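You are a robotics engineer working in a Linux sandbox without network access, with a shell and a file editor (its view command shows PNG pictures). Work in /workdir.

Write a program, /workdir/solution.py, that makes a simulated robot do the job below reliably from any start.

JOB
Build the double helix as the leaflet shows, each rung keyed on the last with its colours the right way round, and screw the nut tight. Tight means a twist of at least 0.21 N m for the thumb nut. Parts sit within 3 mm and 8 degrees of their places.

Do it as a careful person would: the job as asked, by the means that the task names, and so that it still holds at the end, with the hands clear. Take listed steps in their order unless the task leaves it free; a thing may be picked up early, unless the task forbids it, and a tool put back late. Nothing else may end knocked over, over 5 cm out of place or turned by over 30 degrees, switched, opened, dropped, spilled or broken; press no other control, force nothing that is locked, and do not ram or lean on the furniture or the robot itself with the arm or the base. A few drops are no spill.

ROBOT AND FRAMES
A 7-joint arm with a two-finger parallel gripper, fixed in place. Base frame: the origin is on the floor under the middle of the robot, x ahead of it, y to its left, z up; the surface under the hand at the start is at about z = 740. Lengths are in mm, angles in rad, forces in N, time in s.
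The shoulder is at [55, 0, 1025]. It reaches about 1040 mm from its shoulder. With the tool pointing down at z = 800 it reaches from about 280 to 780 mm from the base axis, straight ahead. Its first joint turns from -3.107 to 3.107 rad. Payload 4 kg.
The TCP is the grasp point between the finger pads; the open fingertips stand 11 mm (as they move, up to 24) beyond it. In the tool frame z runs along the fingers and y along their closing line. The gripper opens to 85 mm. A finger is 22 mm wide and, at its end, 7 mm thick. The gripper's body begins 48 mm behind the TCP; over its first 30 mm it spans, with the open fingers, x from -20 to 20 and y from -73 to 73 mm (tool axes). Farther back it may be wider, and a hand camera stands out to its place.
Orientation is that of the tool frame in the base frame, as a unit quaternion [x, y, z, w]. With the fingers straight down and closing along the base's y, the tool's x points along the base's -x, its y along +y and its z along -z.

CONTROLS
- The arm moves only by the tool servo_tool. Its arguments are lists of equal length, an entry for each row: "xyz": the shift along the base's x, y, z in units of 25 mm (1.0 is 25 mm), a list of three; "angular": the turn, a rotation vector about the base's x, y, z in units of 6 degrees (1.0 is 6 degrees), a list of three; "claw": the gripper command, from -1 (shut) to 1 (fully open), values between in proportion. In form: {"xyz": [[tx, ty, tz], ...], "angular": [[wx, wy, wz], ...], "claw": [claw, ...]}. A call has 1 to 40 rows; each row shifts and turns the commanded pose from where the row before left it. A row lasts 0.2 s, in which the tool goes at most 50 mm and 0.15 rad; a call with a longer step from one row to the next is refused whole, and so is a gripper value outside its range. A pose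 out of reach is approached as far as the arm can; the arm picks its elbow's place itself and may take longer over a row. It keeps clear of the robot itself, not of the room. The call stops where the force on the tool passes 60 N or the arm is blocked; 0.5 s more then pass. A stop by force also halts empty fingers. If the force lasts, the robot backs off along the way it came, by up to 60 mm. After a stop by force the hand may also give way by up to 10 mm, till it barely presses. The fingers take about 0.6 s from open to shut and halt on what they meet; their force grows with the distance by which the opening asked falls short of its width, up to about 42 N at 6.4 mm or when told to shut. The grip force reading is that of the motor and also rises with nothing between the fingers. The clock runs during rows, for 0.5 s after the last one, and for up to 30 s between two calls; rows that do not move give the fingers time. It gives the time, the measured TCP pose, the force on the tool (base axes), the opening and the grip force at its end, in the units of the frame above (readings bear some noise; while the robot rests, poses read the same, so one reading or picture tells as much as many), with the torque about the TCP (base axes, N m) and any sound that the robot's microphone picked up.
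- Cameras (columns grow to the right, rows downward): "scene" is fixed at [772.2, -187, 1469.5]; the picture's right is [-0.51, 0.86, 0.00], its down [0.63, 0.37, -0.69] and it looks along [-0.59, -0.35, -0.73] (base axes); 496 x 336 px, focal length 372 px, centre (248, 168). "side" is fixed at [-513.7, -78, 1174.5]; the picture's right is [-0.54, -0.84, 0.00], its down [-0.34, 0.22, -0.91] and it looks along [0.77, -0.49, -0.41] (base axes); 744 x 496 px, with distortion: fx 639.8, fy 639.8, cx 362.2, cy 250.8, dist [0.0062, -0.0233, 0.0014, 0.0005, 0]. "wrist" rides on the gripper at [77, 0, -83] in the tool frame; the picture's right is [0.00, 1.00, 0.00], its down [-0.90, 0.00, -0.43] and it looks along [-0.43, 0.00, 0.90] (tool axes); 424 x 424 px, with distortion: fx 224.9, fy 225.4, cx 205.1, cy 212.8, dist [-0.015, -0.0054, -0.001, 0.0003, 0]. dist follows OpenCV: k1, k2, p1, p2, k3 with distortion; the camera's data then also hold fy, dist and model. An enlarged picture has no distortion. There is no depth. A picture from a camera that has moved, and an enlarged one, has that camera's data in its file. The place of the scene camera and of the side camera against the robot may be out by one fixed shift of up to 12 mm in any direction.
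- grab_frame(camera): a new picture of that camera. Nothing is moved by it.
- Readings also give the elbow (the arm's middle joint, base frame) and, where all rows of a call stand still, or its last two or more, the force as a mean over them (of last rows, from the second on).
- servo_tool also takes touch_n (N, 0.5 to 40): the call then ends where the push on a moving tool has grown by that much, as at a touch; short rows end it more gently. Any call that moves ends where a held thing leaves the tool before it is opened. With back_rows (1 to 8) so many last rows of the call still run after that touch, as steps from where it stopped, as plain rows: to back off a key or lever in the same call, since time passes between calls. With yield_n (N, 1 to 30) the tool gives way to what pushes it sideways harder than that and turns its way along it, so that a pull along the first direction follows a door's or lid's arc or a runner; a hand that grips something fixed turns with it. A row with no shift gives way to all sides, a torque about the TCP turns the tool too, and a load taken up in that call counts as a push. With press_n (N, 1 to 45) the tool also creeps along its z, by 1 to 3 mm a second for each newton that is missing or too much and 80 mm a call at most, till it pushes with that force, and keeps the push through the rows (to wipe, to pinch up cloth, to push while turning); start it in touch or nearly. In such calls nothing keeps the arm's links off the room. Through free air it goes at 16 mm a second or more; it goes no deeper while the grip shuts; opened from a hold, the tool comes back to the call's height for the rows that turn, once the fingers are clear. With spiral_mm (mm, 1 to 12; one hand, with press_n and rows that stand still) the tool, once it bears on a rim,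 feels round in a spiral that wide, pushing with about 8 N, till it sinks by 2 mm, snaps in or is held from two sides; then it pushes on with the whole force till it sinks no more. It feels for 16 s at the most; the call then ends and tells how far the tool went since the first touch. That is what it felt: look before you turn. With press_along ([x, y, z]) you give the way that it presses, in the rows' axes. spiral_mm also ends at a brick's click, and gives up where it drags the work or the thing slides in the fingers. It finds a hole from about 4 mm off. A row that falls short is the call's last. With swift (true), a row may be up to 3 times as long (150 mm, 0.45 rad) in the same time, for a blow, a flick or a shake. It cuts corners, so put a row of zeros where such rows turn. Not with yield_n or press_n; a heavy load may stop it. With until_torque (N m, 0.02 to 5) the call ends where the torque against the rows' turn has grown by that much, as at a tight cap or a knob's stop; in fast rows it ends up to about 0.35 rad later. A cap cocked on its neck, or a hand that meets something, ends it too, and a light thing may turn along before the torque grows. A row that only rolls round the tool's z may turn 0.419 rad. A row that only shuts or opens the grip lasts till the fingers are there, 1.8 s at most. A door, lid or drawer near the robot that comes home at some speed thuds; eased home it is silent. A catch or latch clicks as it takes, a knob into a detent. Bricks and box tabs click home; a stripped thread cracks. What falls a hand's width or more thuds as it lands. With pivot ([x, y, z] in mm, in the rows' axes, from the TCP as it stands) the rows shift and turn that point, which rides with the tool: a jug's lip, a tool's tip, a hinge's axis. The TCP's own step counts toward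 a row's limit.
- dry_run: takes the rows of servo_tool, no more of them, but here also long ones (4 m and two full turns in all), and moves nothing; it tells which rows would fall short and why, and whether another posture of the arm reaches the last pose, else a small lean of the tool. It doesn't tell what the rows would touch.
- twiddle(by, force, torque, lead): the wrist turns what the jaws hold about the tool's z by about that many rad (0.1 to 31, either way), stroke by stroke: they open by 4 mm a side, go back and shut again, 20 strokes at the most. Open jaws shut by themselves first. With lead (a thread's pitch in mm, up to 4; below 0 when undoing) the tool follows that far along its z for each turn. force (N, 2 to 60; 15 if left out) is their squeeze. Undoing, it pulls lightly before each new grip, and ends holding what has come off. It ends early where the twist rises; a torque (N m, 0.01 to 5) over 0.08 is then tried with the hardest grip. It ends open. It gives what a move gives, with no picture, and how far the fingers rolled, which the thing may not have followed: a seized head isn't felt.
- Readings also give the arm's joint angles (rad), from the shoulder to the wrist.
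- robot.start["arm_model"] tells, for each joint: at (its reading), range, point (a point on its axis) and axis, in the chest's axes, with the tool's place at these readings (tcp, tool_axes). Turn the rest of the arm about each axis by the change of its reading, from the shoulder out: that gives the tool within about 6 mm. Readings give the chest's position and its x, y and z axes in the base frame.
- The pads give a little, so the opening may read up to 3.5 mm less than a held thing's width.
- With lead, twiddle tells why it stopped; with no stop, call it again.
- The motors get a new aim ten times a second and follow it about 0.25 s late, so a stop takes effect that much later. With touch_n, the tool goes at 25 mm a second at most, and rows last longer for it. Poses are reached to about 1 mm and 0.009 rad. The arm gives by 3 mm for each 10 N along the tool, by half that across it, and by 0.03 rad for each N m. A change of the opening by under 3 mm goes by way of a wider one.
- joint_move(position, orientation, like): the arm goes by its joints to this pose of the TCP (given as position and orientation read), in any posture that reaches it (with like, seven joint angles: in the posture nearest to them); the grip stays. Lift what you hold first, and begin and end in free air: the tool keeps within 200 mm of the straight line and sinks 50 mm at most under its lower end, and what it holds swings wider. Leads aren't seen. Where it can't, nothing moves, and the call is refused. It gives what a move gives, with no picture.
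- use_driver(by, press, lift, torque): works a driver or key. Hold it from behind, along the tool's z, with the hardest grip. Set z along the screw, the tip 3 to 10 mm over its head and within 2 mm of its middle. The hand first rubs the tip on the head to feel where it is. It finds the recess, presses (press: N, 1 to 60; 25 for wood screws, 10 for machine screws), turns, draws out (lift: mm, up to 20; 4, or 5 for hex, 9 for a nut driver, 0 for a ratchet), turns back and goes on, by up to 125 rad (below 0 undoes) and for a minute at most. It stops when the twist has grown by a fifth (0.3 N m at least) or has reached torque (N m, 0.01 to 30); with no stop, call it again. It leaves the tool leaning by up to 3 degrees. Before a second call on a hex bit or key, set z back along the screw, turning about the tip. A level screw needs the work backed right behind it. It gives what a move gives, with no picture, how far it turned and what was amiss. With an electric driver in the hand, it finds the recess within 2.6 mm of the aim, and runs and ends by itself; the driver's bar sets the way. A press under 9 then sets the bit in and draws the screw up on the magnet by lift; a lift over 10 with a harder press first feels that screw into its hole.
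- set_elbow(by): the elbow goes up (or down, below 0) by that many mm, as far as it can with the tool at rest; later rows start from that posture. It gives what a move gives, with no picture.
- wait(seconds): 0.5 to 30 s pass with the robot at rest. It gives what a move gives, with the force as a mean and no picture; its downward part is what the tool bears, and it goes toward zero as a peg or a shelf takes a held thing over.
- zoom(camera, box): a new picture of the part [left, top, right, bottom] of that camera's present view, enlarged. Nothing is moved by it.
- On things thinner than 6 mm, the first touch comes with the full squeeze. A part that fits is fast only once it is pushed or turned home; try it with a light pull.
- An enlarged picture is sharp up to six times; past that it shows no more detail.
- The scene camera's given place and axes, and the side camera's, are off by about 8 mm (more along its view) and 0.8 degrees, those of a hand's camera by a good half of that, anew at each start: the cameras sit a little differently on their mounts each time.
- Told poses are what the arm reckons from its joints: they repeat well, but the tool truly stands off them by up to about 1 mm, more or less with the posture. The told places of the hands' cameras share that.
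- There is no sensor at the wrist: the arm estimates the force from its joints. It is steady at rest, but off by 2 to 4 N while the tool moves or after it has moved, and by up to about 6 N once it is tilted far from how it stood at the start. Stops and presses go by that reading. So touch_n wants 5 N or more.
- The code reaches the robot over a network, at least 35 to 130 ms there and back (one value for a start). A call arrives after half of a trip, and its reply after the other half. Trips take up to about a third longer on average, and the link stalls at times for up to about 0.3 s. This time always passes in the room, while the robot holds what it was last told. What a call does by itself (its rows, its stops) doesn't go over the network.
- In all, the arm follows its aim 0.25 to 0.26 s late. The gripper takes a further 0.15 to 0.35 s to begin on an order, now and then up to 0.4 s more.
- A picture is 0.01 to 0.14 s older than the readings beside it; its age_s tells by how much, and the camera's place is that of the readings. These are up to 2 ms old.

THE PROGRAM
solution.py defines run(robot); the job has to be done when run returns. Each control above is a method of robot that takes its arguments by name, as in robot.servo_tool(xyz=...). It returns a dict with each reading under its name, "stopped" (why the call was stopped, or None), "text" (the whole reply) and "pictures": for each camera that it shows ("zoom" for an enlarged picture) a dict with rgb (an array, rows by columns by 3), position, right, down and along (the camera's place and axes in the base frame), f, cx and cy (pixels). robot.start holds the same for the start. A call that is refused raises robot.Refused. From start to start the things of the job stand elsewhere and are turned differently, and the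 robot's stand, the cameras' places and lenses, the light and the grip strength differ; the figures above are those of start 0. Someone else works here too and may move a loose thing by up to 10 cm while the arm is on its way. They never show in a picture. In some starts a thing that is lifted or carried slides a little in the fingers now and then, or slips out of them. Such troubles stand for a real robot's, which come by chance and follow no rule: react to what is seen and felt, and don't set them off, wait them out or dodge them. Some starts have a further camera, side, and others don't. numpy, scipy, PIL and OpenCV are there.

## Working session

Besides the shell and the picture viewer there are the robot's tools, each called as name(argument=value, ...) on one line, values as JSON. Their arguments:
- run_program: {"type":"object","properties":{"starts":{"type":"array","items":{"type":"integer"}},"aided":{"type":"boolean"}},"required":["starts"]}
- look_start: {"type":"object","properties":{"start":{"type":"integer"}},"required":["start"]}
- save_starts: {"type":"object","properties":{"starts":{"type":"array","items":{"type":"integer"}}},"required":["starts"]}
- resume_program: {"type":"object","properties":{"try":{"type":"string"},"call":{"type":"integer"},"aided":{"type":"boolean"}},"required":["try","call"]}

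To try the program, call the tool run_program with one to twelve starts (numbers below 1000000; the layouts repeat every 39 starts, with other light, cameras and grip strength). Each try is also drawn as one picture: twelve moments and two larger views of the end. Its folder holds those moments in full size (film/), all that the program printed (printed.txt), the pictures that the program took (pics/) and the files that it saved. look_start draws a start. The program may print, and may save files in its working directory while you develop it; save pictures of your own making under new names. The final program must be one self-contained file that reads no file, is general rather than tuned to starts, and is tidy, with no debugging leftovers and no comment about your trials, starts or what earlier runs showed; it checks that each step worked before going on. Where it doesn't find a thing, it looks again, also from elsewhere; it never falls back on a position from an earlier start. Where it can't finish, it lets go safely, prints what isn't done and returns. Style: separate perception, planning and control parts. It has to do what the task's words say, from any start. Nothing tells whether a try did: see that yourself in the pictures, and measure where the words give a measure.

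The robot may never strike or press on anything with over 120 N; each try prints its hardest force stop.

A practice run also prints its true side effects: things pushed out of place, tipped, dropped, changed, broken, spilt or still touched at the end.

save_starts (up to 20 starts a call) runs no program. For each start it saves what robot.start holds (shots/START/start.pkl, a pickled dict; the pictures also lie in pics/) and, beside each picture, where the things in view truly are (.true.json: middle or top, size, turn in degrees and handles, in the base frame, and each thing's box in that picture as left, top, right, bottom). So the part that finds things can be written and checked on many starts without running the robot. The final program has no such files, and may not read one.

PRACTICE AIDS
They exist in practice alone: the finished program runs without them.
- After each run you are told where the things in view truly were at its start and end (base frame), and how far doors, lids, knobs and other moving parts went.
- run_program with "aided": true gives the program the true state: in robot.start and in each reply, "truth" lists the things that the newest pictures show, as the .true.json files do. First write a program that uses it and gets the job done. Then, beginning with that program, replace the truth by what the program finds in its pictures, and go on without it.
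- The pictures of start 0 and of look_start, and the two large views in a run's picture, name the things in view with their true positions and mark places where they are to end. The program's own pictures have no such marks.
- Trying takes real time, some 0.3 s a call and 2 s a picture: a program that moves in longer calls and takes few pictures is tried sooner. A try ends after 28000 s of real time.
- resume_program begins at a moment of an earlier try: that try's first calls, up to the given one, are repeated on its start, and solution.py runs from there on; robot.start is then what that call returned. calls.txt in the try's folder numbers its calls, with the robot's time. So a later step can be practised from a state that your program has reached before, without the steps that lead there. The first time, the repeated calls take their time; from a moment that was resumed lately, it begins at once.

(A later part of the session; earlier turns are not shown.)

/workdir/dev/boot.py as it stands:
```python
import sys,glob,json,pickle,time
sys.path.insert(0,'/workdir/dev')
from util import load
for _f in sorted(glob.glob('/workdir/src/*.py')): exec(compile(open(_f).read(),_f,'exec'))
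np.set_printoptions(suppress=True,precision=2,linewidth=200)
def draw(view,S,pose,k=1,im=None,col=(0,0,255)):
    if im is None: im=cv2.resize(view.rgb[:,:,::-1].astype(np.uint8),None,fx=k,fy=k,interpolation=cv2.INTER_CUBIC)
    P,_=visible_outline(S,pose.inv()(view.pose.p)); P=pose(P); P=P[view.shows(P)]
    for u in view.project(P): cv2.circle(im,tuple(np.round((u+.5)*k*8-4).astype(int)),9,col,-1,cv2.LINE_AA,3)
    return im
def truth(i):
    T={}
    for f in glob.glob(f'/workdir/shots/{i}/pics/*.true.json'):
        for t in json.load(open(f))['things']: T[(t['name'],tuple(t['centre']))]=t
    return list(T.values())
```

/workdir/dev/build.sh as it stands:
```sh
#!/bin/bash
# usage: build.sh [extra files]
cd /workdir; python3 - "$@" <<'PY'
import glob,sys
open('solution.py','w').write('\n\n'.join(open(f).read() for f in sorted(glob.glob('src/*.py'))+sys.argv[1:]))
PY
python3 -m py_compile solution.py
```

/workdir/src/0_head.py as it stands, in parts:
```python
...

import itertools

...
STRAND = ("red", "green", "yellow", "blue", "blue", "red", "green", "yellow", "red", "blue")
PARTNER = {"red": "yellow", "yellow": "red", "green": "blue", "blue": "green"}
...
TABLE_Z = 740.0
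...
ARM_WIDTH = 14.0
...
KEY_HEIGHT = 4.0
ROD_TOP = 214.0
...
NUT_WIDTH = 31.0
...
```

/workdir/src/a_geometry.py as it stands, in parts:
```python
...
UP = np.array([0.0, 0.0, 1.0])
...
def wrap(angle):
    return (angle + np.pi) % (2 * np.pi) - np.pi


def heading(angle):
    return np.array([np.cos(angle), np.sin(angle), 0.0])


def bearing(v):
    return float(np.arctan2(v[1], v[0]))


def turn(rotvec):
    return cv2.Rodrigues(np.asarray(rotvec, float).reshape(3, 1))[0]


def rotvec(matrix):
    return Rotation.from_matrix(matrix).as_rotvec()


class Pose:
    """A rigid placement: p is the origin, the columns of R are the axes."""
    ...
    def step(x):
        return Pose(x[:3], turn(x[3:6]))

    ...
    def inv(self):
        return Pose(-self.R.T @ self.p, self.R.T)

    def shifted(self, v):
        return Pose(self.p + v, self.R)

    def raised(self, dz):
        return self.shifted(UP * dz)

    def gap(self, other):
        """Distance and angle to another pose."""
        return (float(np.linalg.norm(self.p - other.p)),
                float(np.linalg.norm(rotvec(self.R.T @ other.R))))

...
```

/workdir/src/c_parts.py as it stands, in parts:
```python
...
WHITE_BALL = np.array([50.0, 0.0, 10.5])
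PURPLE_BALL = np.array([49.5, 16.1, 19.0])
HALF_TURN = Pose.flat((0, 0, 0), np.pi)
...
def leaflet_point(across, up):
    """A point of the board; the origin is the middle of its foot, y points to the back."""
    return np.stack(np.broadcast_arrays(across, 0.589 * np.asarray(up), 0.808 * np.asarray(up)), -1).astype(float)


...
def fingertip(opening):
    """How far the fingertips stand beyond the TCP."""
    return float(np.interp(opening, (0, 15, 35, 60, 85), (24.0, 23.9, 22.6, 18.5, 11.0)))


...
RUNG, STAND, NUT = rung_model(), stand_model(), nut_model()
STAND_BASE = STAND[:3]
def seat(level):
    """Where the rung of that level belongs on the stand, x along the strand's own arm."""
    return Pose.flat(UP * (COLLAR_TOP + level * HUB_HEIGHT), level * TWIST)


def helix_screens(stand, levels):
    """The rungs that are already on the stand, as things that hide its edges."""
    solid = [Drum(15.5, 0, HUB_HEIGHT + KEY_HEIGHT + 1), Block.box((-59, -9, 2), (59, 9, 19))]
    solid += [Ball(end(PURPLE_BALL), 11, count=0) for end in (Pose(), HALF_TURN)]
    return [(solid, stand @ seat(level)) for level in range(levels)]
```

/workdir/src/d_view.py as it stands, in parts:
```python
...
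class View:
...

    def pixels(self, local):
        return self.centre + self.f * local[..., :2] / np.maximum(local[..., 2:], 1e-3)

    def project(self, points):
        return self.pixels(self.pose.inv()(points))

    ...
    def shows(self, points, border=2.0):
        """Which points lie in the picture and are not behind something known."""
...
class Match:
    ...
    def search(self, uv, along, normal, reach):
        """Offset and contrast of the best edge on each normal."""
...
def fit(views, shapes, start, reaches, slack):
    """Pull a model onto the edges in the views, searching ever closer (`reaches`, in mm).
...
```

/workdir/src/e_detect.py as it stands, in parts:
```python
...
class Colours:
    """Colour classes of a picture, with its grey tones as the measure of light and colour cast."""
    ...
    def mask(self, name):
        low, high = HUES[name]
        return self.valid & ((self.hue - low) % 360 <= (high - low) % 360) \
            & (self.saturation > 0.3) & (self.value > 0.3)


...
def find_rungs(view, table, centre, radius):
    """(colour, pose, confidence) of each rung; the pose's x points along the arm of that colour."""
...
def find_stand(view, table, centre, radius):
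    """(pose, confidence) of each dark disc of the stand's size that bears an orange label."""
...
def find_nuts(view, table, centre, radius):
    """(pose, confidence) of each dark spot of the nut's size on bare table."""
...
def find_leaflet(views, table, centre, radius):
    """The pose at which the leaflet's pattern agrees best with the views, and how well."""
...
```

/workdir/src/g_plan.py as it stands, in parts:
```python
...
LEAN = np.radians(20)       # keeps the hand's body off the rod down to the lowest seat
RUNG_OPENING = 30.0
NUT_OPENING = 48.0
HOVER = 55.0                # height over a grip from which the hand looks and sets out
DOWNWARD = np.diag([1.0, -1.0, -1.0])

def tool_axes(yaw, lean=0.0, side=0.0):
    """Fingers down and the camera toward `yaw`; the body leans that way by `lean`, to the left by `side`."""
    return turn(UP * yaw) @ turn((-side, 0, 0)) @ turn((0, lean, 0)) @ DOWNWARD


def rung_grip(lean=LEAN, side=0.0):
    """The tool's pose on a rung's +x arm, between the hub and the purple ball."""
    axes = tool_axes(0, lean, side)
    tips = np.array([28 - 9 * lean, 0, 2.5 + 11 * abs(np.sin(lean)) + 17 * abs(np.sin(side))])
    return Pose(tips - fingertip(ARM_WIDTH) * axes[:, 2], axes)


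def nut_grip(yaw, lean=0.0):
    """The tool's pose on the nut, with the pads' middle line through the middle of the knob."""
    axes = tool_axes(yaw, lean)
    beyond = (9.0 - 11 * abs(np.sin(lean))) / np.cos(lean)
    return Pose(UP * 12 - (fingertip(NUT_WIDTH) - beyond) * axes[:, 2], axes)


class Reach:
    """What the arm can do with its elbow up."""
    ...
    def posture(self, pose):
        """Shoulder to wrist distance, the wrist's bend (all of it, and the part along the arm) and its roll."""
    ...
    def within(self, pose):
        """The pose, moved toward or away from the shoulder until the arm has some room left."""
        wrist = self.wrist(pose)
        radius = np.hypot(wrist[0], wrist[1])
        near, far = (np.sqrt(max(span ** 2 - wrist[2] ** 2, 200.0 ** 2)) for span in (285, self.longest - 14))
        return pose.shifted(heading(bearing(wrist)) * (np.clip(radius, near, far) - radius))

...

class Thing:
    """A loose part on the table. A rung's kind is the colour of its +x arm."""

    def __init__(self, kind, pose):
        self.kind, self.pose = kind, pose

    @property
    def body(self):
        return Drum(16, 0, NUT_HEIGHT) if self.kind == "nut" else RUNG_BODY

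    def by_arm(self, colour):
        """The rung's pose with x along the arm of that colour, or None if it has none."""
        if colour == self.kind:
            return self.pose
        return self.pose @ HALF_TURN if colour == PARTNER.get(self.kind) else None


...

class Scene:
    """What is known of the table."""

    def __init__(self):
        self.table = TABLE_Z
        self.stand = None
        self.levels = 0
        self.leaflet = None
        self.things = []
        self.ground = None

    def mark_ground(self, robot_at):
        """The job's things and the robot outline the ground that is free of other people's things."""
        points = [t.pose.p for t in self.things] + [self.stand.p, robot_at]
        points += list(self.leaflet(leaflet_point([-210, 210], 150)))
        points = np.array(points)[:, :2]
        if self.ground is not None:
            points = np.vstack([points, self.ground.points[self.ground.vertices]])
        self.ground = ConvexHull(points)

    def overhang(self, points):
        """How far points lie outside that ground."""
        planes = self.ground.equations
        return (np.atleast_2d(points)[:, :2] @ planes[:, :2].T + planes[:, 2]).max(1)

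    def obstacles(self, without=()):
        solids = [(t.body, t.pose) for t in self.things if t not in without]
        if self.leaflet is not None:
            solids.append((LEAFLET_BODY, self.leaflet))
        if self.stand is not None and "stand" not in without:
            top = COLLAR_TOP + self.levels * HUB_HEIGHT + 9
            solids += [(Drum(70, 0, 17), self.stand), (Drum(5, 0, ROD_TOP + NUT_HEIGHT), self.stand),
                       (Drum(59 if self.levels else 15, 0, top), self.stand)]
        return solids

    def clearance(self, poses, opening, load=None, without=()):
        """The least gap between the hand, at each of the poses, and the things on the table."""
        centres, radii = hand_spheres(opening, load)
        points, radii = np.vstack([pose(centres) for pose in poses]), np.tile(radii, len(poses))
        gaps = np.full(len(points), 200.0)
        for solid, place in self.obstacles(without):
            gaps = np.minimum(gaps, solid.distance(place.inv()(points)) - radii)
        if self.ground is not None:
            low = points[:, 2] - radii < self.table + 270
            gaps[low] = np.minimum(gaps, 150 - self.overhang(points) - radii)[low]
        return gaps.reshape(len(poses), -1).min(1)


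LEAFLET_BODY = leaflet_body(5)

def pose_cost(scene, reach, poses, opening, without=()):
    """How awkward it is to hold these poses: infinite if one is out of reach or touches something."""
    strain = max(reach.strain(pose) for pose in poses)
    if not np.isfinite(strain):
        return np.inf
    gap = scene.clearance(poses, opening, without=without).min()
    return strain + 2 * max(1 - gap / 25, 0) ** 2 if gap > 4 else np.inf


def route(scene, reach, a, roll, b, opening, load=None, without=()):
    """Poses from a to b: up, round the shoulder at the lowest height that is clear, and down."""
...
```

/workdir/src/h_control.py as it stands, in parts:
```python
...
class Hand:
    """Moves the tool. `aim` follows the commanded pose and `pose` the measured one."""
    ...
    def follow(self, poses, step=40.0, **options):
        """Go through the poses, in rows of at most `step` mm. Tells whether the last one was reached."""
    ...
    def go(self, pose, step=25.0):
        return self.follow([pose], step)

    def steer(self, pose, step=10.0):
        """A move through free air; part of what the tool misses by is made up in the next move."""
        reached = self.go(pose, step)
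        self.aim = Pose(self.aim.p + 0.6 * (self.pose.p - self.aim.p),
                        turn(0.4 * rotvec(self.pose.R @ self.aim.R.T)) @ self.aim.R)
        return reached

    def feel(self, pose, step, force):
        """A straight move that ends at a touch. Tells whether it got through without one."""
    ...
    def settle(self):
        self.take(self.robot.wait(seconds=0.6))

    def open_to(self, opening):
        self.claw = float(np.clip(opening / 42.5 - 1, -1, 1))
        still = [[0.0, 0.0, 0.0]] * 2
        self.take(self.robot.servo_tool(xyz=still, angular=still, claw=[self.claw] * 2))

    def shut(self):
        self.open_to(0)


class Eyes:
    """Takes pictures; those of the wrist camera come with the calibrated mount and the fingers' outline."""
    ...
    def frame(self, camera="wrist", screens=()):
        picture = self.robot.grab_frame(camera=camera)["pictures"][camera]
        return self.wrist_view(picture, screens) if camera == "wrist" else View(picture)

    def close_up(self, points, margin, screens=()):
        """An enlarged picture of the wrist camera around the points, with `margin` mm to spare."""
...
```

```bash
cd /workdir && python3 - <<'E'
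import re
p='src/g_plan.py'; s=open(p).read()
s=s.replace('''def tool_axes(yaw, lean=0.0, side=0.0):
    """Fingers down and the camera toward `yaw`; the body leans that way by `lean`, to the left by `side`."""
    return turn(UP * yaw) @ turn((-side, 0, 0)) @ turn((0, lean, 0)) @ DOWNWARD


def rung_grip(lean=LEAN, side=0.0):
    """The tool's pose on a rung's +x arm, between the hub and the purple ball."""
    axes = tool_axes(0, lean, side)
    tips = np.array([28 - 9 * lean, 0, 2.5 + 11 * abs(np.sin(lean)) + 17 * abs(np.sin(side))])
    return Pose(tips - fingertip(ARM_WIDTH) * axes[:, 2], axes)
''','''def tool_axes(yaw, lean=0.0):
    """Fingers down and the camera toward `yaw`; the hand's body leans that way by `lean`."""
    return turn(UP * yaw) @ turn((0, lean, 0)) @ DOWNWARD


def rung_grip(lean=LEAN):
    """The tool's pose on a rung's +x arm, between the hub and the purple ball."""
    axes = tool_axes(0, lean)
    tips = np.array([28 - 9 * lean, 0, 2.5 + 11 * abs(np.sin(lean))])
    return Pose(tips - fingertip(ARM_WIDTH) * axes[:, 2], axes)
''')
# move Thing and Scene to their own file ahead of the lookout
a=s.index('class Thing:'); b=s.index('def pose_cost')
open(p,'w').write(s)
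E
cat > src/f_look.py <<'E'
# --------------------------------------------------------------------------
# Perception: keeping track of the parts
# --------------------------------------------------------------------------

SURE = 0.5                                      # the share of an outline that proves a part is there
FINE = (2, 1, 0.6, 0.4)
FREE = (10, 10, 10, 0.05, 0.05, 0.05)
UPRIGHT = (10, 10, 2, 0.003, 0.003, 0.1)
IN_FINGERS = (10, 3, 10, 0.05, 0.2, 0.05)
RUNG_SPAN = np.array([(-50, 0, 10), (50, 0, 10)], float)


def best_fit(views, shapes, guesses, reaches, slack, enough=0.7):
    """The best of the fits from several guesses; a good one ends the search."""
    best = (guesses[0], 0.0)
    for guess in guesses:
        best = max(best, fit(views, shapes, guess, reaches, slack), key=lambda f: f[1])
        if best[1] >= enough:
            break
    return best


def arm_colour(view, pose):
    """The colour of a rung's +x arm, judged from both arms; None if they do not tell."""
    colours = Colours(view.rgb, np.ones(view.rgb.shape[:2], bool))
    top = np.array([(x, y, 15.0) for x in range(16, 42, 2) for y in range(-6, 7, 2)])
    votes = dict.fromkeys(PARTNER, 0)
    for end, name_of in ((pose, str), (pose @ HALF_TURN, PARTNER.get)):
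        points = end(top)
        columns, rows = view.project(points[view.shows(points)]).round().astype(int).T
        for name in PARTNER:
            votes[name_of(name)] += int(colours.mask(name)[rows, columns].sum())
    best = max(votes, key=votes.get)
    return best if votes[best] >= max(12, 0.7 * sum(votes.values())) else None


def overlap(a, b):
    """Whether two sightings claim the same piece of table."""
    spots = [t.pose([(x, 0, 0) for x in ((0,) if t.kind == "nut" else (-30, 0, 30))]) for t in (a, b)]
    return np.linalg.norm(spots[0][:, None] - spots[1], axis=2).min() < 19


def distinct(sightings):
    """The things among (thing, confidence) pairs, the surer one winning where two overlap."""
    things = []
    for thing, _ in sorted(sightings, key=lambda s: -s[1]):
        if not any(overlap(thing, other) for other in things):
            things.append(thing)
    return things


class Lookout:
    """Measures parts in pictures taken from where the hand is, and notes them in the scene."""

    def __init__(self, eyes, scene):
        self.eyes, self.scene = eyes, scene

    def screens(self):
        scene, screens = self.scene, []
        if scene.stand is not None:
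            screens += [(STAND, scene.stand)] + helix_screens(scene.stand, scene.levels)
        if scene.leaflet is not None:
            screens.append(([LEAFLET_BODY], scene.leaflet))
        return screens

    def rungs(self, view, centre, radius):
        found = find_rungs(view.behind(self.screens()), self.scene.table, centre, radius)
        return [(Thing(kind, Pose.flat(pose.p, pose.yaw)), q) for kind, pose, q in found if q > SURE]

    def nut(self, view, centre, radius):
        """The nut, if a close-up bears out one of the dark spots in the view."""
        spots = find_nuts(view.behind(self.screens()), self.scene.table, centre, radius)
        for pose, q in sorted(spots, key=lambda f: -f[1])[:2]:
            thing = Thing("nut", pose)
            if q > SURE and self.measure(thing):
                return thing
        return None

    def neighbours(self, centre):
        """Bring the rungs around a place up to date."""
        view = self.eyes.frame()
        seen = distinct(self.rungs(view, centre, 230))
        view = view.behind(self.screens())
        for old in list(self.scene.things):
            new = next((t for t in seen if overlap(t, old)), None)
            if new is not None and new.kind == old.kind:
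                old.pose = new.pose
                seen.remove(new)
            elif new is not None:
                self.scene.things.remove(old)
        self.scene.things += seen

    def measure(self, thing):
        """Measure a thing on the table in a close-up. Tells whether it is there."""
        nut = thing.kind == "nut"
        view = self.eyes.close_up(thing.pose(UP * 10 if nut else RUNG_SPAN), 30 if nut else 22, self.screens())
        guesses = [thing.pose @ Pose.flat((0, 0, 0), yaw) for yaw in ((0, 0.17, -0.17) if nut else (0,))]
        pose, q = best_fit([view], NUT if nut else RUNG, guesses, (4, 3) + FINE, UPRIGHT[:5] + (0.3,), 0.8)
        if q < SURE + 0.1 or abs(pose.p[2] - self.scene.table) > (3 if self.eyes.calibrated else 9):
            return False
        thing.pose = Pose.flat(pose.p, pose.yaw)
        return nut or arm_colour(view, pose) == thing.kind

    def held(self, shapes, load):
        """The pose of the held part in the tool frame, or None if it is not in the fingers."""
        tool = self.eyes.hand.pose
        start = tool @ load
        if shapes is NUT:
            view = self.eyes.close_up(start(UP * 10), 26)
        else:
            view = self.eyes.close_up(start([(0, 0, 17), WHITE_BALL, PURPLE_BALL]), 12)
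        pose, q = fit([view], shapes, start, FINE, IN_FINGERS)
        if q < 0.65:
            view = self.eyes.close_up(tool(UP * 20), 60)
            slid = [tool @ Pose.step((x, 0, z + 18, 0, pitch, 0)) @ Pose(-UP * 18) @ load
                    for pitch in (0, 0.15, -0.15, 0.35, -0.35) for x in (0, 5, -5) for z in (0, 5)]
            pose, q = max((pose, q), best_fit([view], shapes, slid, (4, 3) + FINE, IN_FINGERS), key=lambda f: f[1])
        trace("held", q, tool.inv() @ pose)
        return tool.inv() @ pose if q > SURE - 0.05 else None

    def stand(self, screens=()):
        """Measure the stand from its base and its tip. Returns the views and the pose, or None."""
        scene, eyes = self.scene, self.eyes
        pose = scene.stand
        loose = (10, 10, 10, 0.01, 0.01, 0.1)
        for again in (False, True):
            if again or not eyes.calibrated:
                found = find_stand(eyes.frame(screens=screens), scene.table, scene.stand.p, 220)
                pose = max(found, key=lambda f: f[1], default=(pose,))[0]
            hidden = [*screens, *helix_screens(pose, scene.levels)]
            base = eyes.close_up(pose(UP * 10), 82, hidden)
            pose, q = fit([base], STAND_BASE, pose, (4, 3, 2, 1), UPRIGHT if eyes.calibrated else loose)
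            if q > SURE:
                views = [base, eyes.close_up(pose(UP * (ROD_TOP - 14)), 22, hidden)]
                pose, q = fit(views, STAND, pose, (4, 3) + FINE, UPRIGHT if eyes.calibrated else FREE)
                tip = fit(views[1:], STAND, pose, FINE[-1:], np.full(6, 1e-3))[1]
                trace("stand", q, tip, pose)
                if min(q, tip) > SURE - 0.1:
                    scene.stand = Pose.flat(pose(UP * ROD_TOP) - UP * ROD_TOP, pose.yaw)
                    return views, pose
        return None

    def on_rod(self, place):
        """The rung at or just over a place on the stand, and the colour of its +x arm; or None."""
        view = self.eyes.close_up(place(RUNG_SPAN), 24, [(STAND, self.scene.stand)])
        turns = sorted(np.radians(np.arange(-84, 91, 6)), key=abs)
        guesses = [place] + [place @ Pose.flat(UP * KEY_HEIGHT, yaw) for yaw in turns]
        pose, q = best_fit([view], RUNG, guesses, (3,) + FINE, (3, 3, 5, 0.05, 0.05, 0.1), 0.6)
        trace("on rod", q, place.inv() @ pose)
        return (pose, arm_colour(view, pose)) if q > SURE - 0.05 else None
E
python3 - <<'E'
p='/workdir/src/d_view.py'; s=open(p).read()
s=s.replace('''    def pixels(self, local):''','''    def behind(self, screens):
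        """The same view, with more known things in the way."""
        view = copy.copy(self)
        view.screens = self.screens + list(screens)
        return view

    def pixels(self, local):''',1)
open(p,'w').write(s)
p='/workdir/src/0_head.py'; s=open(p).read()
s=s.replace('import itertools','import copy\nimport itertools')
open(p,'w').write(s)
E
cat >> src/g_plan.py <<'E'


# --------------------------------------------------------------------------
# Planning: which part next, and by which end
# --------------------------------------------------------------------------

RUNG_GRIP = rung_grip()
LOOK = 45.0                 # height of a held part over the rod's tip when the stand is measured
DETOUR = 6.0                # the cost of putting a part down and taking it anew


def pick_cost(scene, reach, thing, grip):
    opening = NUT_OPENING if thing.kind == "nut" else RUNG_OPENING
    return pose_cost(scene, reach, [grip, reach.within(grip.raised(HOVER))], opening, (thing,))


def strand_end(level, colour):
    """The place on the stand of that level's arm of that colour."""
    return seat(level) if colour == STRAND[level] else seat(level) @ HALF_TURN


def thread_cost(scene, reach, level, colour):
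    low = scene.stand @ strand_end(level, colour) @ RUNG_GRIP
    high = low.raised(ROD_TOP + 12 - seat(level).p[2])
    return pose_cost(scene, reach, [low, low.raised(HOVER), high], 24, ("stand",))


def choose_rung(scene, reach):
    """The rung for the next level, the arm to carry it by, and whether it can be taken so where it lies.

    The rungs are shared out over all open levels, so that few have to be put down in between.
    """
    rungs = [t for t in scene.things if t.kind != "nut"]
    levels = range(scene.levels, len(STRAND))
    picks = {(t, colour): pick_cost(scene, reach, t, t.by_arm(colour) @ RUNG_GRIP)
             for t in rungs for colour in (t.kind, PARTNER[t.kind])}
    costs, ways = np.full((len(levels), len(rungs)), 1e4), {}
    for i, level in enumerate(levels):
        for colour in (STRAND[level], PARTNER[STRAND[level]]):
            threading = thread_cost(scene, reach, level, colour)
            for j, rung in enumerate(rungs):
                if (rung, colour) in picks:
                    direct, other = picks[rung, colour], picks[rung, PARTNER[colour]]
                    cost = (threading + min(direct, other + DETOUR, 3 * DETOUR if i else np.inf)) * (1 if i else 1.5)
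                    if cost < costs[i, j]:
                        costs[i, j], ways[i, j] = cost, (rung, colour, direct <= other + DETOUR)
    costs[0] -= 1e4 * (costs[0] < 1e4)
    chosen = dict(zip(*linear_sum_assignment(costs)))
    return ways.get((0, chosen.get(0)))


def nut_grips(scene, reach, nut):
    """(cost, lean, tool pose) of the possible grips across the nut's flats, the best first."""
    grips = []
    for flat, lean in itertools.product(np.radians(np.arange(15, 360, 30)), (0, -0.2, -0.4, -0.55)):
        grip = nut.pose @ nut_grip(flat, lean)
        cost = pick_cost(scene, reach, nut, grip) + 0.1 * abs(reach.posture(grip)[3]) + (DETOUR - lean) * (lean < 0)
        if np.isfinite(cost):
            grips.append((cost, lean, grip))
    return sorted(grips, key=lambda g: g[0])


def free_spot(scene, reach, thing, grips, near, keep_off=()):
    """A bare place for a part, close to `near`, where each of the grips (poses on the part) is possible."""
    ticks = np.arange(-500, 501, 20.0)
    places = np.array([(scene.stand.p[0] + x, scene.stand.p[1] + y, scene.table) for x in ticks for y in ticks])
    places = places[outside(scene.spread, places) < -10]
    radius = np.linalg.norm((places - reach.shoulder)[:, :2], axis=1)
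    effort = np.linalg.norm(places - near, axis=1) / 300 + np.maximum(np.abs(radius - 520) - 70, 0) / 50
    spine = [(0, 0, 10)] if thing.kind == "nut" else [(x, 0, 10) for x in (-44, -22, 0, 22, 44)]
    solids = scene.obstacles((thing,)) + list(keep_off)
    options = []
    for yaw in np.arange(0, 2 * np.pi, np.pi / 6):
        points = (places[:, None] + Pose.flat((0, 0, 0), yaw)(spine)).reshape(-1, 3)
        room = np.min([solid.distance(at.inv()(points)) for solid, at in solids], 0).reshape(len(places), -1).min(1)
        options += [(e + max(60 - r, 0) / 20, Pose.flat(p, yaw)) for e, r, p in zip(effort, room, places) if r > 32]
    best = (np.inf, None)
    for cost, spot in sorted(options, key=lambda o: o[0]):
        if cost >= best[0]:
            break
        for grip in grips:
            cost += pick_cost(scene, reach, thing, spot @ grip) if cost < best[0] else 0
        best = min(best, (cost, spot), key=lambda o: o[0])
    return best[1]


def viewpoints(reach, table, middle):
    """Poses for looking over the table: three along an arc, then others to fall back on."""
    places = [(0.55, 490, 500), (0, 490, 500), (-0.55, 490, 500), (-0.3, 660, 420), (0.3, 660, 420),
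              (0.8, 400, 420), (0.25, 380, 420), (-0.25, 380, 420), (-0.8, 400, 420), (-1.15, 520, 480),
              (1.15, 520, 480)]
    return [overlook(reach, reach.shoulder * (1, 1, 0) + radius * heading(middle + side) + UP * table, height)
            for side, radius, height in places]


def overlook(reach, point, height):
    """A pose from which the camera looks down on a point of the table from that height."""
    axes = tool_axes(bearing(point - reach.shoulder), -0.35)
    return reach.within(Pose(point + UP * height - axes @ (77, 0, -83), axes))


def calibration_poses(reach, stand):
    """Poses over the rod that show the stand from all sides."""
    out = bearing(stand.p - reach.shoulder)
    return [reach.within(Pose(stand.p + heading(out + yaw) * (30 + 20 * lean) + UP * 290, tool_axes(out + yaw, lean)))
            for yaw, lean in ((2.4, 0.35), (1.2, 0), (0, -0.25), (-1.2, 0.1), (-2.4, 0.35))]
E
python3 - <<'E'
p='/workdir/src/g_plan.py'; s=open(p).read()
old=s[s.index('    def mark_ground'):s.index('    def obstacles')]
new='''    def mark_ground(self, robot_at):
        """The job's things outline the part of the table that is theirs; with the robot, the room to move in."""
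        self.spread = grown(self.spread, [t.pose.p for t in self.things] + [self.stand(70 * heading(a)) for a in range(6)])
        board = [] if self.leaflet is None else list(self.leaflet(leaflet_point([-210, 210], 150)))
        self.ground = grown(self.spread, [robot_at] + board)

'''
s=s.replace(old,new)
s=s.replace('''        self.ground = None
''','''        self.spread = None
        self.ground = None
''')
s=s.replace('150 - self.overhang(points) - radii','150 - outside(self.ground, points) - radii')
s=s.replace('''class Scene:''','''def grown(hull, points):
    """The convex hull, on the table, of a hull and further points."""
    return ConvexHull([p[:2] for p in points] + ([] if hull is None else list(hull.points[hull.vertices])))


def outside(hull, points):
    """How far points lie outside a hull."""
    return (points[:, :2] @ hull.equations[:, :2].T + hull.equations[:, 2]).max(1)


class Scene:''')
open(p,'w').write(s)
E
cat > src/i_job.py <<'E'
# --------------------------------------------------------------------------
# The job
# --------------------------------------------------------------------------

class Setback(Exception):
    """A step did not work out; the message tells what was seen or felt."""


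class Builder:
    def __init__(self, robot):
        self.robot = robot
        self.hand = Hand(robot)
        self.eyes = Eyes(robot, self.hand)
        self.reach = Reach(robot.start)
        self.scene = Scene()
        self.look = Lookout(self.eyes, self.scene)
        self.held = self.load = None        # the part in the fingers and its pose in the tool frame
        self.tight = False

    # ---- moving about

    def travel(self, goal, without=()):
        hand = self.hand
        for _ in range(3):
            load = self.load if self.held is not None and self.held.kind != "nut" else None
            legs = route(self.scene, self.reach, hand.aim, hand.roll, goal, hand.opening, load, without)
            if legs is None:
                raise Setback("there is no clear way for the hand")
            arrived = hand.follow([pose for leg in legs for pose in leg + leg[-1:]])
            hand.settle()
            trace("travel", arrived, hand, self.reach.posture(goal))
            self.check_grip()
            if arrived:
                return
        raise Setback("the hand did not get where it was sent")

    def check_grip(self):
        if self.held is not None and self.hand.opening < 8:
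            raise Setback("the fingers have closed: the part is out of them")

    # ---- finding things

    def first_glance(self):
        """The bearing of the work, from the fixed camera."""
        view, ahead = self.eyes.frame("scene"), self.hand.pose.p
        found = [(pose, q) for _, pose, q in find_rungs(view, TABLE_Z, ahead, 850)]
        places = [pose.p for pose, q in found + find_stand(view, TABLE_Z, ahead, 850) if q > 0.6] or [ahead]
        sides = [wrap(bearing(p - self.reach.shoulder) - bearing(ahead - self.reach.shoulder)) for p in places]
        return bearing(ahead - self.reach.shoulder) + float(np.mean(np.percentile(sides, (10, 90))))

    def survey(self):
        """Look over the table, from more and more places until nothing is missing."""
        scene, look = self.scene, self.look
        poses = viewpoints(self.reach, scene.table, self.middle)
        if poses[2].gap(self.hand.pose)[0] < poses[0].gap(self.hand.pose)[0]:
            poses[:3] = poses[2::-1]
        views, stands, nut, rungs = [], [], None, []
        for pose in poses:
            self.travel(pose)
            views.append(self.eyes.frame())
            foot = views[-1].pose.p
            stands += find_stand(views[-1], scene.table, foot, 400)
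            nut = nut or look.nut(views[-1], foot, 400)
            stand, q = max(stands, key=lambda f: f[1], default=(None, 0))
            if len(views) < 3 or (q < SURE and scene.stand is None):
                continue
            if q >= SURE and (scene.stand is None or np.linalg.norm(stand.p - scene.stand.p) > 12):
                scene.stand = Pose.flat((*stand.p[:2], scene.table), stand.yaw)
            if len(views) == 3 or scene.leaflet is None:
                leaflet, q = find_leaflet(views, scene.table, scene.stand.p, 420)
                trace("leaflet", q, leaflet)
                scene.leaflet = leaflet if q > 0.4 else scene.leaflet
            rungs += [seen for view in views[len(views) - 1 if rungs else 0:] for seen in look.rungs(view, view.pose.p, 400)]
            scene.things = distinct(rungs) + [nut] * (nut is not None)
            trace("survey", len(views), scene.stand, [(t.kind, t.pose) for t in scene.things])
            if not scene.missing():
                break
        if scene.stand is None:
            raise Setback("the stand is not to be seen")
        scene.mark_ground(self.reach.shoulder)
        return views

    def calibrate(self):
        """Find the wrist camera's true place from views of the stand from all sides."""
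        sightings = []
        for pose in calibration_poses(self.reach, self.scene.stand):
            self.travel(pose)
            sightings += filter(None, [self.look.stand()])
        if len(sightings) < 4:
            raise Setback("the stand was not seen from all sides")
        mount, stand, misses = calibrate(sightings, self.scene.stand)
        trace("mount", mount, np.degrees(rotvec(mount.R)), stand, misses)
        if max(misses) > 0.7:
            raise Setback("the views of the stand do not agree")
        self.eyes.mount, self.eyes.calibrated = mount, True
        self.scene.stand, self.scene.table = stand, stand.p[2]

    # ---- taking and putting down

    def take(self, thing, grip_on):
        """Pick a part up. `grip_on()` gives the part's pose and the tool's, from where it was last seen."""
        hand, nut = self.hand, thing.kind == "nut"
        hand.open_to(NUT_OPENING if nut else RUNG_OPENING)
        for _ in range(3):
            hover = self.reach.within(grip_on()[1].raised(HOVER))
            self.travel(hover)
            self.look.neighbours(thing.pose.p)
            if not self.look.measure(thing):
                raise Setback(f"the {thing.name} is not where it was seen")
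            part, grip = grip_on()
            if not np.isfinite(pick_cost(self.scene, self.reach, thing, grip)):
                raise Setback(f"there is no room for the fingers at the {thing.name}")
            if grip.raised(HOVER).gap(hover)[0] < 40:
                break
        hand.steer(grip.raised(28), 20)
        hand.steer(grip.raised(24))
        if not hand.feel(grip, 6, 10):
            raise Setback(f"the fingers met something over the {thing.name}")
        hand.shut()
        trace("shut", hand)
        if abs(hand.opening - (NUT_WIDTH if nut else ARM_WIDTH)) > 3.5:
            raise Setback(f"the fingers did not close on the {thing.name}")
        self.scene.things.remove(thing)
        self.held, self.load = thing, hand.pose.inv() @ part
        hand.go(grip.raised(30), 10)
        self.measure_load()

    def take_rung(self, rung, colour):
        self.take(rung, lambda: (rung.by_arm(colour), rung.by_arm(colour) @ RUNG_GRIP))
        self.held = Thing(colour, rung.by_arm(colour))

    def measure_load(self):
        """Measure the held part in the fingers. Returns how far (mm) it has slid since the last time."""
        self.check_grip()
        load = self.look.held(NUT if self.held.kind == "nut" else RUNG, self.load)
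        if load is None:
            raise Setback(f"the {self.held.name} is not seen in the fingers")
        distance, angle = load.gap(self.load)
        self.load = load
        return distance + 20 * angle

    def put_down(self, grips=(), keep_off=()):
        """Lay the held part on a bare place of the table from which it can be taken by one of `grips`."""
        hand, thing = self.hand, self.held
        spot = free_spot(self.scene, self.reach, thing, [self.load.inv(), *grips], hand.pose.p, keep_off)
        if spot is None:
            raise Setback(f"there is no room to lay the {thing.name} down")
        self.travel(spot.raised(35) @ self.load.inv())
        self.measure_load()
        hand.feel(spot.raised(-1.5) @ self.load.inv(), 4, 7)
        if (hand.pose @ self.load).p[2] > self.scene.table + 3:
            raise Setback(f"the {thing.name} met something over the table")
        hand.open_to(NUT_OPENING if thing.kind == "nut" else RUNG_OPENING)
        thing.pose, self.held = spot, None
        self.scene.things.append(thing)
        hand.go(self.reach.within(hand.aim.raised(HOVER)))
        return thing

    # ---- the rod

    def over_tip(self, place):
        """Bring the held part just over the rod's tip. `place(z)` is its pose at that height of the stand."""
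        hand, scene = self.hand, self.scene
        for _ in range(3):
            before = scene.stand
            self.travel(self.reach.within(place(ROD_TOP + LOOK) @ self.load.inv()))
            self.measure_load()
            shapes = NUT if self.held.kind == "nut" else RUNG
            if self.look.stand([(shapes, hand.pose @ self.load)]) is None:
                raise Setback("the stand is not where it was")
            if scene.stand.gap(before)[0] > 10:
                continue
            for height in (22, 12):
                hand.steer(place(ROD_TOP + height) @ self.load.inv())
            self.measure_load()
            for height in (7, 3):
                hand.steer(place(ROD_TOP + height) @ self.load.inv())
            trace("over tip", hand, place(ROD_TOP + 3).inv() @ hand.pose @ self.load)
            return
        raise Setback("the stand does not stay in its place")

    def height(self):
        """How high the held part is on the stand."""
        return (self.hand.pose @ self.load).p[2] - self.scene.stand.p[2]

    def thread_rung(self, place):
        for _ in range(3):
            self.over_tip(place)
            if self.hand.feel(place(ROD_TOP - 12) @ self.load.inv(), 3, 10):
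                return
            trace("missed", self.hand, self.height())
            self.check_grip()
            self.hand.go(self.hand.aim.raised(25), 10)
        raise Setback("the rung does not go onto the rod")

    def lower_rung(self, place, level):
        """Carry the rung down the rod until its slot is over the keys below."""
        hand, bottom = self.hand, seat(level).p[2]
        ease = np.zeros(3)
        for _ in range(5):
            through = hand.feel(place(bottom + 8).shifted(ease) @ self.load.inv(), 5, 14)
            trace("slide", hand, self.height())
            self.measure_load()
            if through:
                break
            ease += np.clip(0.15 * np.array(hand.reply["force"]), -0.6, 0.6) * (1, 1, 0)
            hand.go(place(self.height() + 2).shifted(ease) @ self.load.inv(), 3)
        else:
            raise Setback("the rung sticks on the rod")
        for yaw in (0, 0.05, -0.05, 0.11, -0.11):
            turned = Pose.flat((0, 0, 0), yaw) @ self.load.inv()
            hand.go(place(bottom + 6) @ turned, 3)
            hand.feel(place(bottom - 2) @ turned, 2, 7)
            self.measure_load()
            trace("seat", hand, self.height() - bottom)
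            if self.height() < bottom + 1.5:
                return
        raise Setback("the rung does not go down over the keys")

    def let_go_on_rod(self):
        self.hand.open_to(24)
        self.held = None
        self.hand.go(self.hand.aim.raised(45))

    def add_rung(self):
        scene, hand, level = self.scene, self.hand, self.scene.levels
        choice = choose_rung(scene, self.reach)
        if choice is None:
            raise Setback(f"no {STRAND[level]} and {PARTNER[STRAND[level]]} rung is within reach")
        rung, colour, direct = choice
        trace("level", level, colour, direct, rung.pose)
        if not direct:
            self.take_rung(rung, PARTNER[colour])
            rung = self.put_down([HALF_TURN @ RUNG_GRIP])
        self.take_rung(rung, colour)

        def place(z):
            return scene.stand @ Pose.flat(UP * z, strand_end(level, colour).yaw)

        self.thread_rung(place)
        self.lower_rung(place, level)
        self.let_go_on_rod()
        home = place(seat(level).p[2])
        seen = self.look.on_rod(home)
        hand.go(hand.aim.shifted(home.R[:, 0] * 30))
        if seen is None or seen[1] != colour or seen[0].gap(home)[0] > 2 or seen[0].gap(home)[1] > 0.09:
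            raise Setback("the rung does not sit in its place")
        scene.levels += 1

    def build(self):
        self.middle = self.first_glance()
        views = self.survey()
        self.calibrate()
        for view in views:
            view.mount = self.eyes.mount
        while self.scene.levels < len(STRAND):
            self.add_rung()


def run(robot):
    Builder(robot).build()
E
python3 - <<'E'
p='/workdir/src/g_plan.py'; s=open(p).read()
s=s.replace('''    @property
    def body(self):''','''    @property
    def name(self):
        return "nut" if self.kind == "nut" else f"{self.kind} and {PARTNER[self.kind]} rung"

    @property
    def body(self):''')
s=s.replace('''    def mark_ground(''','''    def missing(self):
        """Whether a part that is still needed has not been seen."""
        kinds = [t.kind for t in self.things]
        return "nut" not in kinds or any(
            sum(k in pair for k in kinds) < sum(c in pair for c in STRAND[self.levels:]) for pair in PARTNER.items())

    def mark_ground(''')
open(p,'w').write(s)
E
cat > dev/dbg.py <<'E'
np.set_printoptions(suppress=True,precision=2,linewidth=200)
def fmt(x):
    if isinstance(x,Pose):
        r=np.degrees(rotvec(turn(-UP*x.yaw)@x.R))
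        if abs(r[0])>90: r=np.degrees(rotvec(turn(-UP*x.yaw)@x.R@DOWNWARD))
        return '<%.1f %.1f %.1f|%.1f %.1f %.1f>'%(*x.p,r[0],r[1],np.degrees(x.yaw))
    if isinstance(x,Hand):
        o=x.reply
        extra=[l for l in o['text'].split('\n') if l.split(':')[0] not in ('time','position','orientation','force','mean force','ft_torque','opening','gripper_force','joint angles','elbow','chest position','chest axes',"joints allow a turn about the tool's z of") and not l.startswith('stopped')]
        return 't%.0f %s e%s F%s o%.1f j%s %s %s'%(o['time'],fmt(x.pose),(x.pose.p-x.aim.p).round(1),o['force'],o['opening'],np.round(o['joint angles'],1),(o['stopped'] or '')[:120],extra or '')
    if isinstance(x,(float,np.floating)): return '%.2f'%x
    if isinstance(x,(list,tuple)): return '['+' '.join(fmt(y) for y in x)+']'
    return str(x)
def trace(*a): print(*[fmt(x) for x in a],flush=True)
_take=Hand.take
def _take2(self,reply,anchor=False):
    _take(self,reply,anchor)
    t=reply.get('text','')
    if 'heard' in t or (reply.get('stopped') and "row's line" not in reply['stopped']): trace('!!',self)
Hand.take=_take2
E
dev/build.sh dev/dbg.py; cat dev/boot.py | head -3; sed -i "s#^np.set_printoptions.*#exec(open('/workdir/dev/dbg.py').read())#" dev/boot.py
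```

```text
import sys,glob,json,pickle,time
sys.path.insert(0,'/workdir/dev')
from util import load
```

run_program(starts=[0])

```text
start 0: the program crashed; ended at 230 s after 108 calls; force stops 0; side effects: none; picture: runs/011_start0/film.png
truly, at the start (base frame, mm): helix stand middle [178.0, -559.0, 847.0], turned -75.0 degrees; red and yellow rung middle [282.0, -351.0, 752.0], turned 82.0 degrees; green and blue rung middle [-152.0, -507.0, 752.0], turned -149.0 degrees; red and yellow rung middle [23.0, -546.0, 753.0], turned -89.0 degrees; green and blue rung middle [550.0, -512.0, 753.0], turned -75.0 degrees; green and blue rung middle [176.0, -363.0, 753.0], turned -20.0 degrees; red and yellow rung middle [311.0, -576.0, 753.0], turned 95.0 degrees; green and blue rung middle [18.0, -367.0, 753.0], turned 120.0 degrees; red and yellow rung middle [-46.0, -586.0, 753.0], turned -98.0 degrees; red and yellow rung middle [402.0, -553.0, 753.0], turned -86.0 degrees; green and blue rung middle [417.0, -370.0, 753.0], turned -81.0 degrees; thumb nut middle [375.0, -681.0, 749.0], turned 58.0 degrees; helix leaflet middle [68.0, -816.0, 873.0], turned 166.0 degrees
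truly, at the end (base frame, mm): helix stand middle [178.0, -560.0, 847.0], turned -75.0 degrees; red and yellow rung middle [282.0, -351.0, 752.0], turned 82.0 degrees; green and blue rung middle [-152.0, -507.0, 752.0], turned -149.0 degrees; red and yellow rung middle [23.0, -546.0, 753.0], turned -89.0 degrees; green and blue rung middle [550.0, -512.0, 753.0], turned -75.0 degrees; green and blue rung middle [176.0, -363.0, 753.0], turned -20.0 degrees; red and yellow rung middle [311.0, -576.0, 753.0], turned 95.0 degrees; green and blue rung middle [18.0, -367.0, 753.0], turned 120.0 degrees; red and yellow rung middle [-46.0, -586.0, 753.0], turned -98.0 degrees; red and yellow rung middle [178.0, -560.0, 778.0], turned -75.0 degrees; green and blue rung middle [417.0, -370.0, 753.0], turned -81.0 degrees; thumb nut middle [375.0, -681.0, 749.0], turned 58.0 degrees; short thermometer middle [735.0, -607.0, 848.0], turned 180.0 degrees; drilled block middle [735.0, -640.0, 762.0], turned 180.0 degrees; short thermometer middle [738.0, -671.0, 848.0], turned 180.0 degrees; small white disc middle [815.0, -565.0, 750.0], turned -40.0 degrees
  [533.20 0.56 0.50 2.29]
travel True t164 <395.1 -518.0 823.7|0.4 20.1 95.2> e[0.6 0.4 0. ] F[1.1, 0.5, -0.9] o30.4 j[-1.3  0.9 -0.6  1.5  1.   0.8  1.8]   [533.20 0.56 0.50 2.29]
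shut t169 <399.6 -519.3 768.8|0.3 20.0 94.1> e[-0.4  0.6  0.2] F[0.4, 0.6, -0.3] o13.9 j[-1.2  1.  -0.6  1.5  1.1  0.7  1.7]  
held 0.94 <-21.8 0.5 38.7|-0.5 19.8 -0.3>
travel False t181 <289.4 -516.3 1029.8|-0.6 17.2 -53.3> e[-0.1  0.  -0.3] F[-0.5, 0.2, 2.4] o13.9 j[-1.1  1.   0.2  0.4 -0.1  2.1  0.3]   [523.30 0.89 0.77 -3.06]
travel True t192 <168.3 -527.3 1027.2|0.5 19.6 105.1> e[-0.2 -0.4 -0.4] F[0.3, 0.1, -0.8] o13.9 j[-1.   0.4  0.6  1.6 -0.3  0.9 -2.8]   [523.30 0.89 0.77 -3.06]
held 0.91 <-22.0 0.2 39.1|-0.6 19.7 -0.0>
stand 0.81 0.84 <177.6 -559.3 739.6|0.0 0.0 -74.5>
held 0.90 <-21.8 0.0 38.8|-0.6 19.9 -0.1>
over tip t196 <169.2 -526.3 986.3|0.4 20.0 105.6> e[0.1 0.3 0.2] F[0.2, -0.1, 0.4] o13.9 j[-1.   0.4  0.6  1.7 -0.4  0.8 -2.8]   <0.5 -0.6 0.6|-0.1 0.1 0.1>
slide t205 <168.8 -527.2 803.7|0.4 20.0 105.6> e[-0.  -0.2  1. ] F[0.3, -0.2, 0.1] o13.9 j[-1.2  0.7  0.2  1.9 -0.6  0.3 -2.5]   35.04
held 0.82 <-21.6 -0.1 38.3|-0.7 20.1 -0.1>
held 0.83 <-21.2 0.3 38.3|-0.6 20.2 -0.1>
seat t208 <169.0 -527.4 794.7|0.4 20.2 105.4> e[ 0.  -0.2  2.5] F[-0.4, 3.3, 3.5] o13.9 j[-1.2  0.7  0.2  1.9 -0.7  0.3 -2.5]   0.41
on rod 0.85 <0.5 -0.2 0.8|-0.2 -0.3 -0.1>
level 1 blue True <548.3 -505.4 740.0|0.0 0.0 -74.4>
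travel True t229 <540.1 -473.9 825.0|0.2 20.0 106.0> e[ 0.7 -0.4  1.3] F[0.1, 0.2, -0.9] o29.5 j[-1.1  1.1 -1.   1.3  1.3  1.1  1.8]   [591.20 0.70 0.62 2.32]
Traceback (most recent call last):
  File "solution.py", line 1534, in run
    Builder(robot).build()
    ~~~~~~~~~~~~~~~~~~~~^^
  File "solution.py", line 1530, in build
    self.add_rung()
    ~~~~~~~~~~~~~^^
  File "solution.py", line 1508, in add_rung
    self.take_rung(rung, colour)
    ~~~~~~~~~~~~~~^^^^^^^^^^^^^^
  File "solution.py", line 1402, in take_rung
    self.take(rung, lambda: (rung.by_arm(colour), rung.by_arm(colour) @ RUNG_GRIP))
    ~~~~~~~~~^^^^^^^^^^^^^^^^^^^^^^^^^^^^^^^^^^^^^^^^^^^^^^^^^^^^^^^^^^^^^^^^^^^^^^
  File "solution.py", line 1382, in take
    raise Setback(f"the {thing.name} is not where it was seen")
<run_path>.Setback: the green and blue rung is not where it was seen
```

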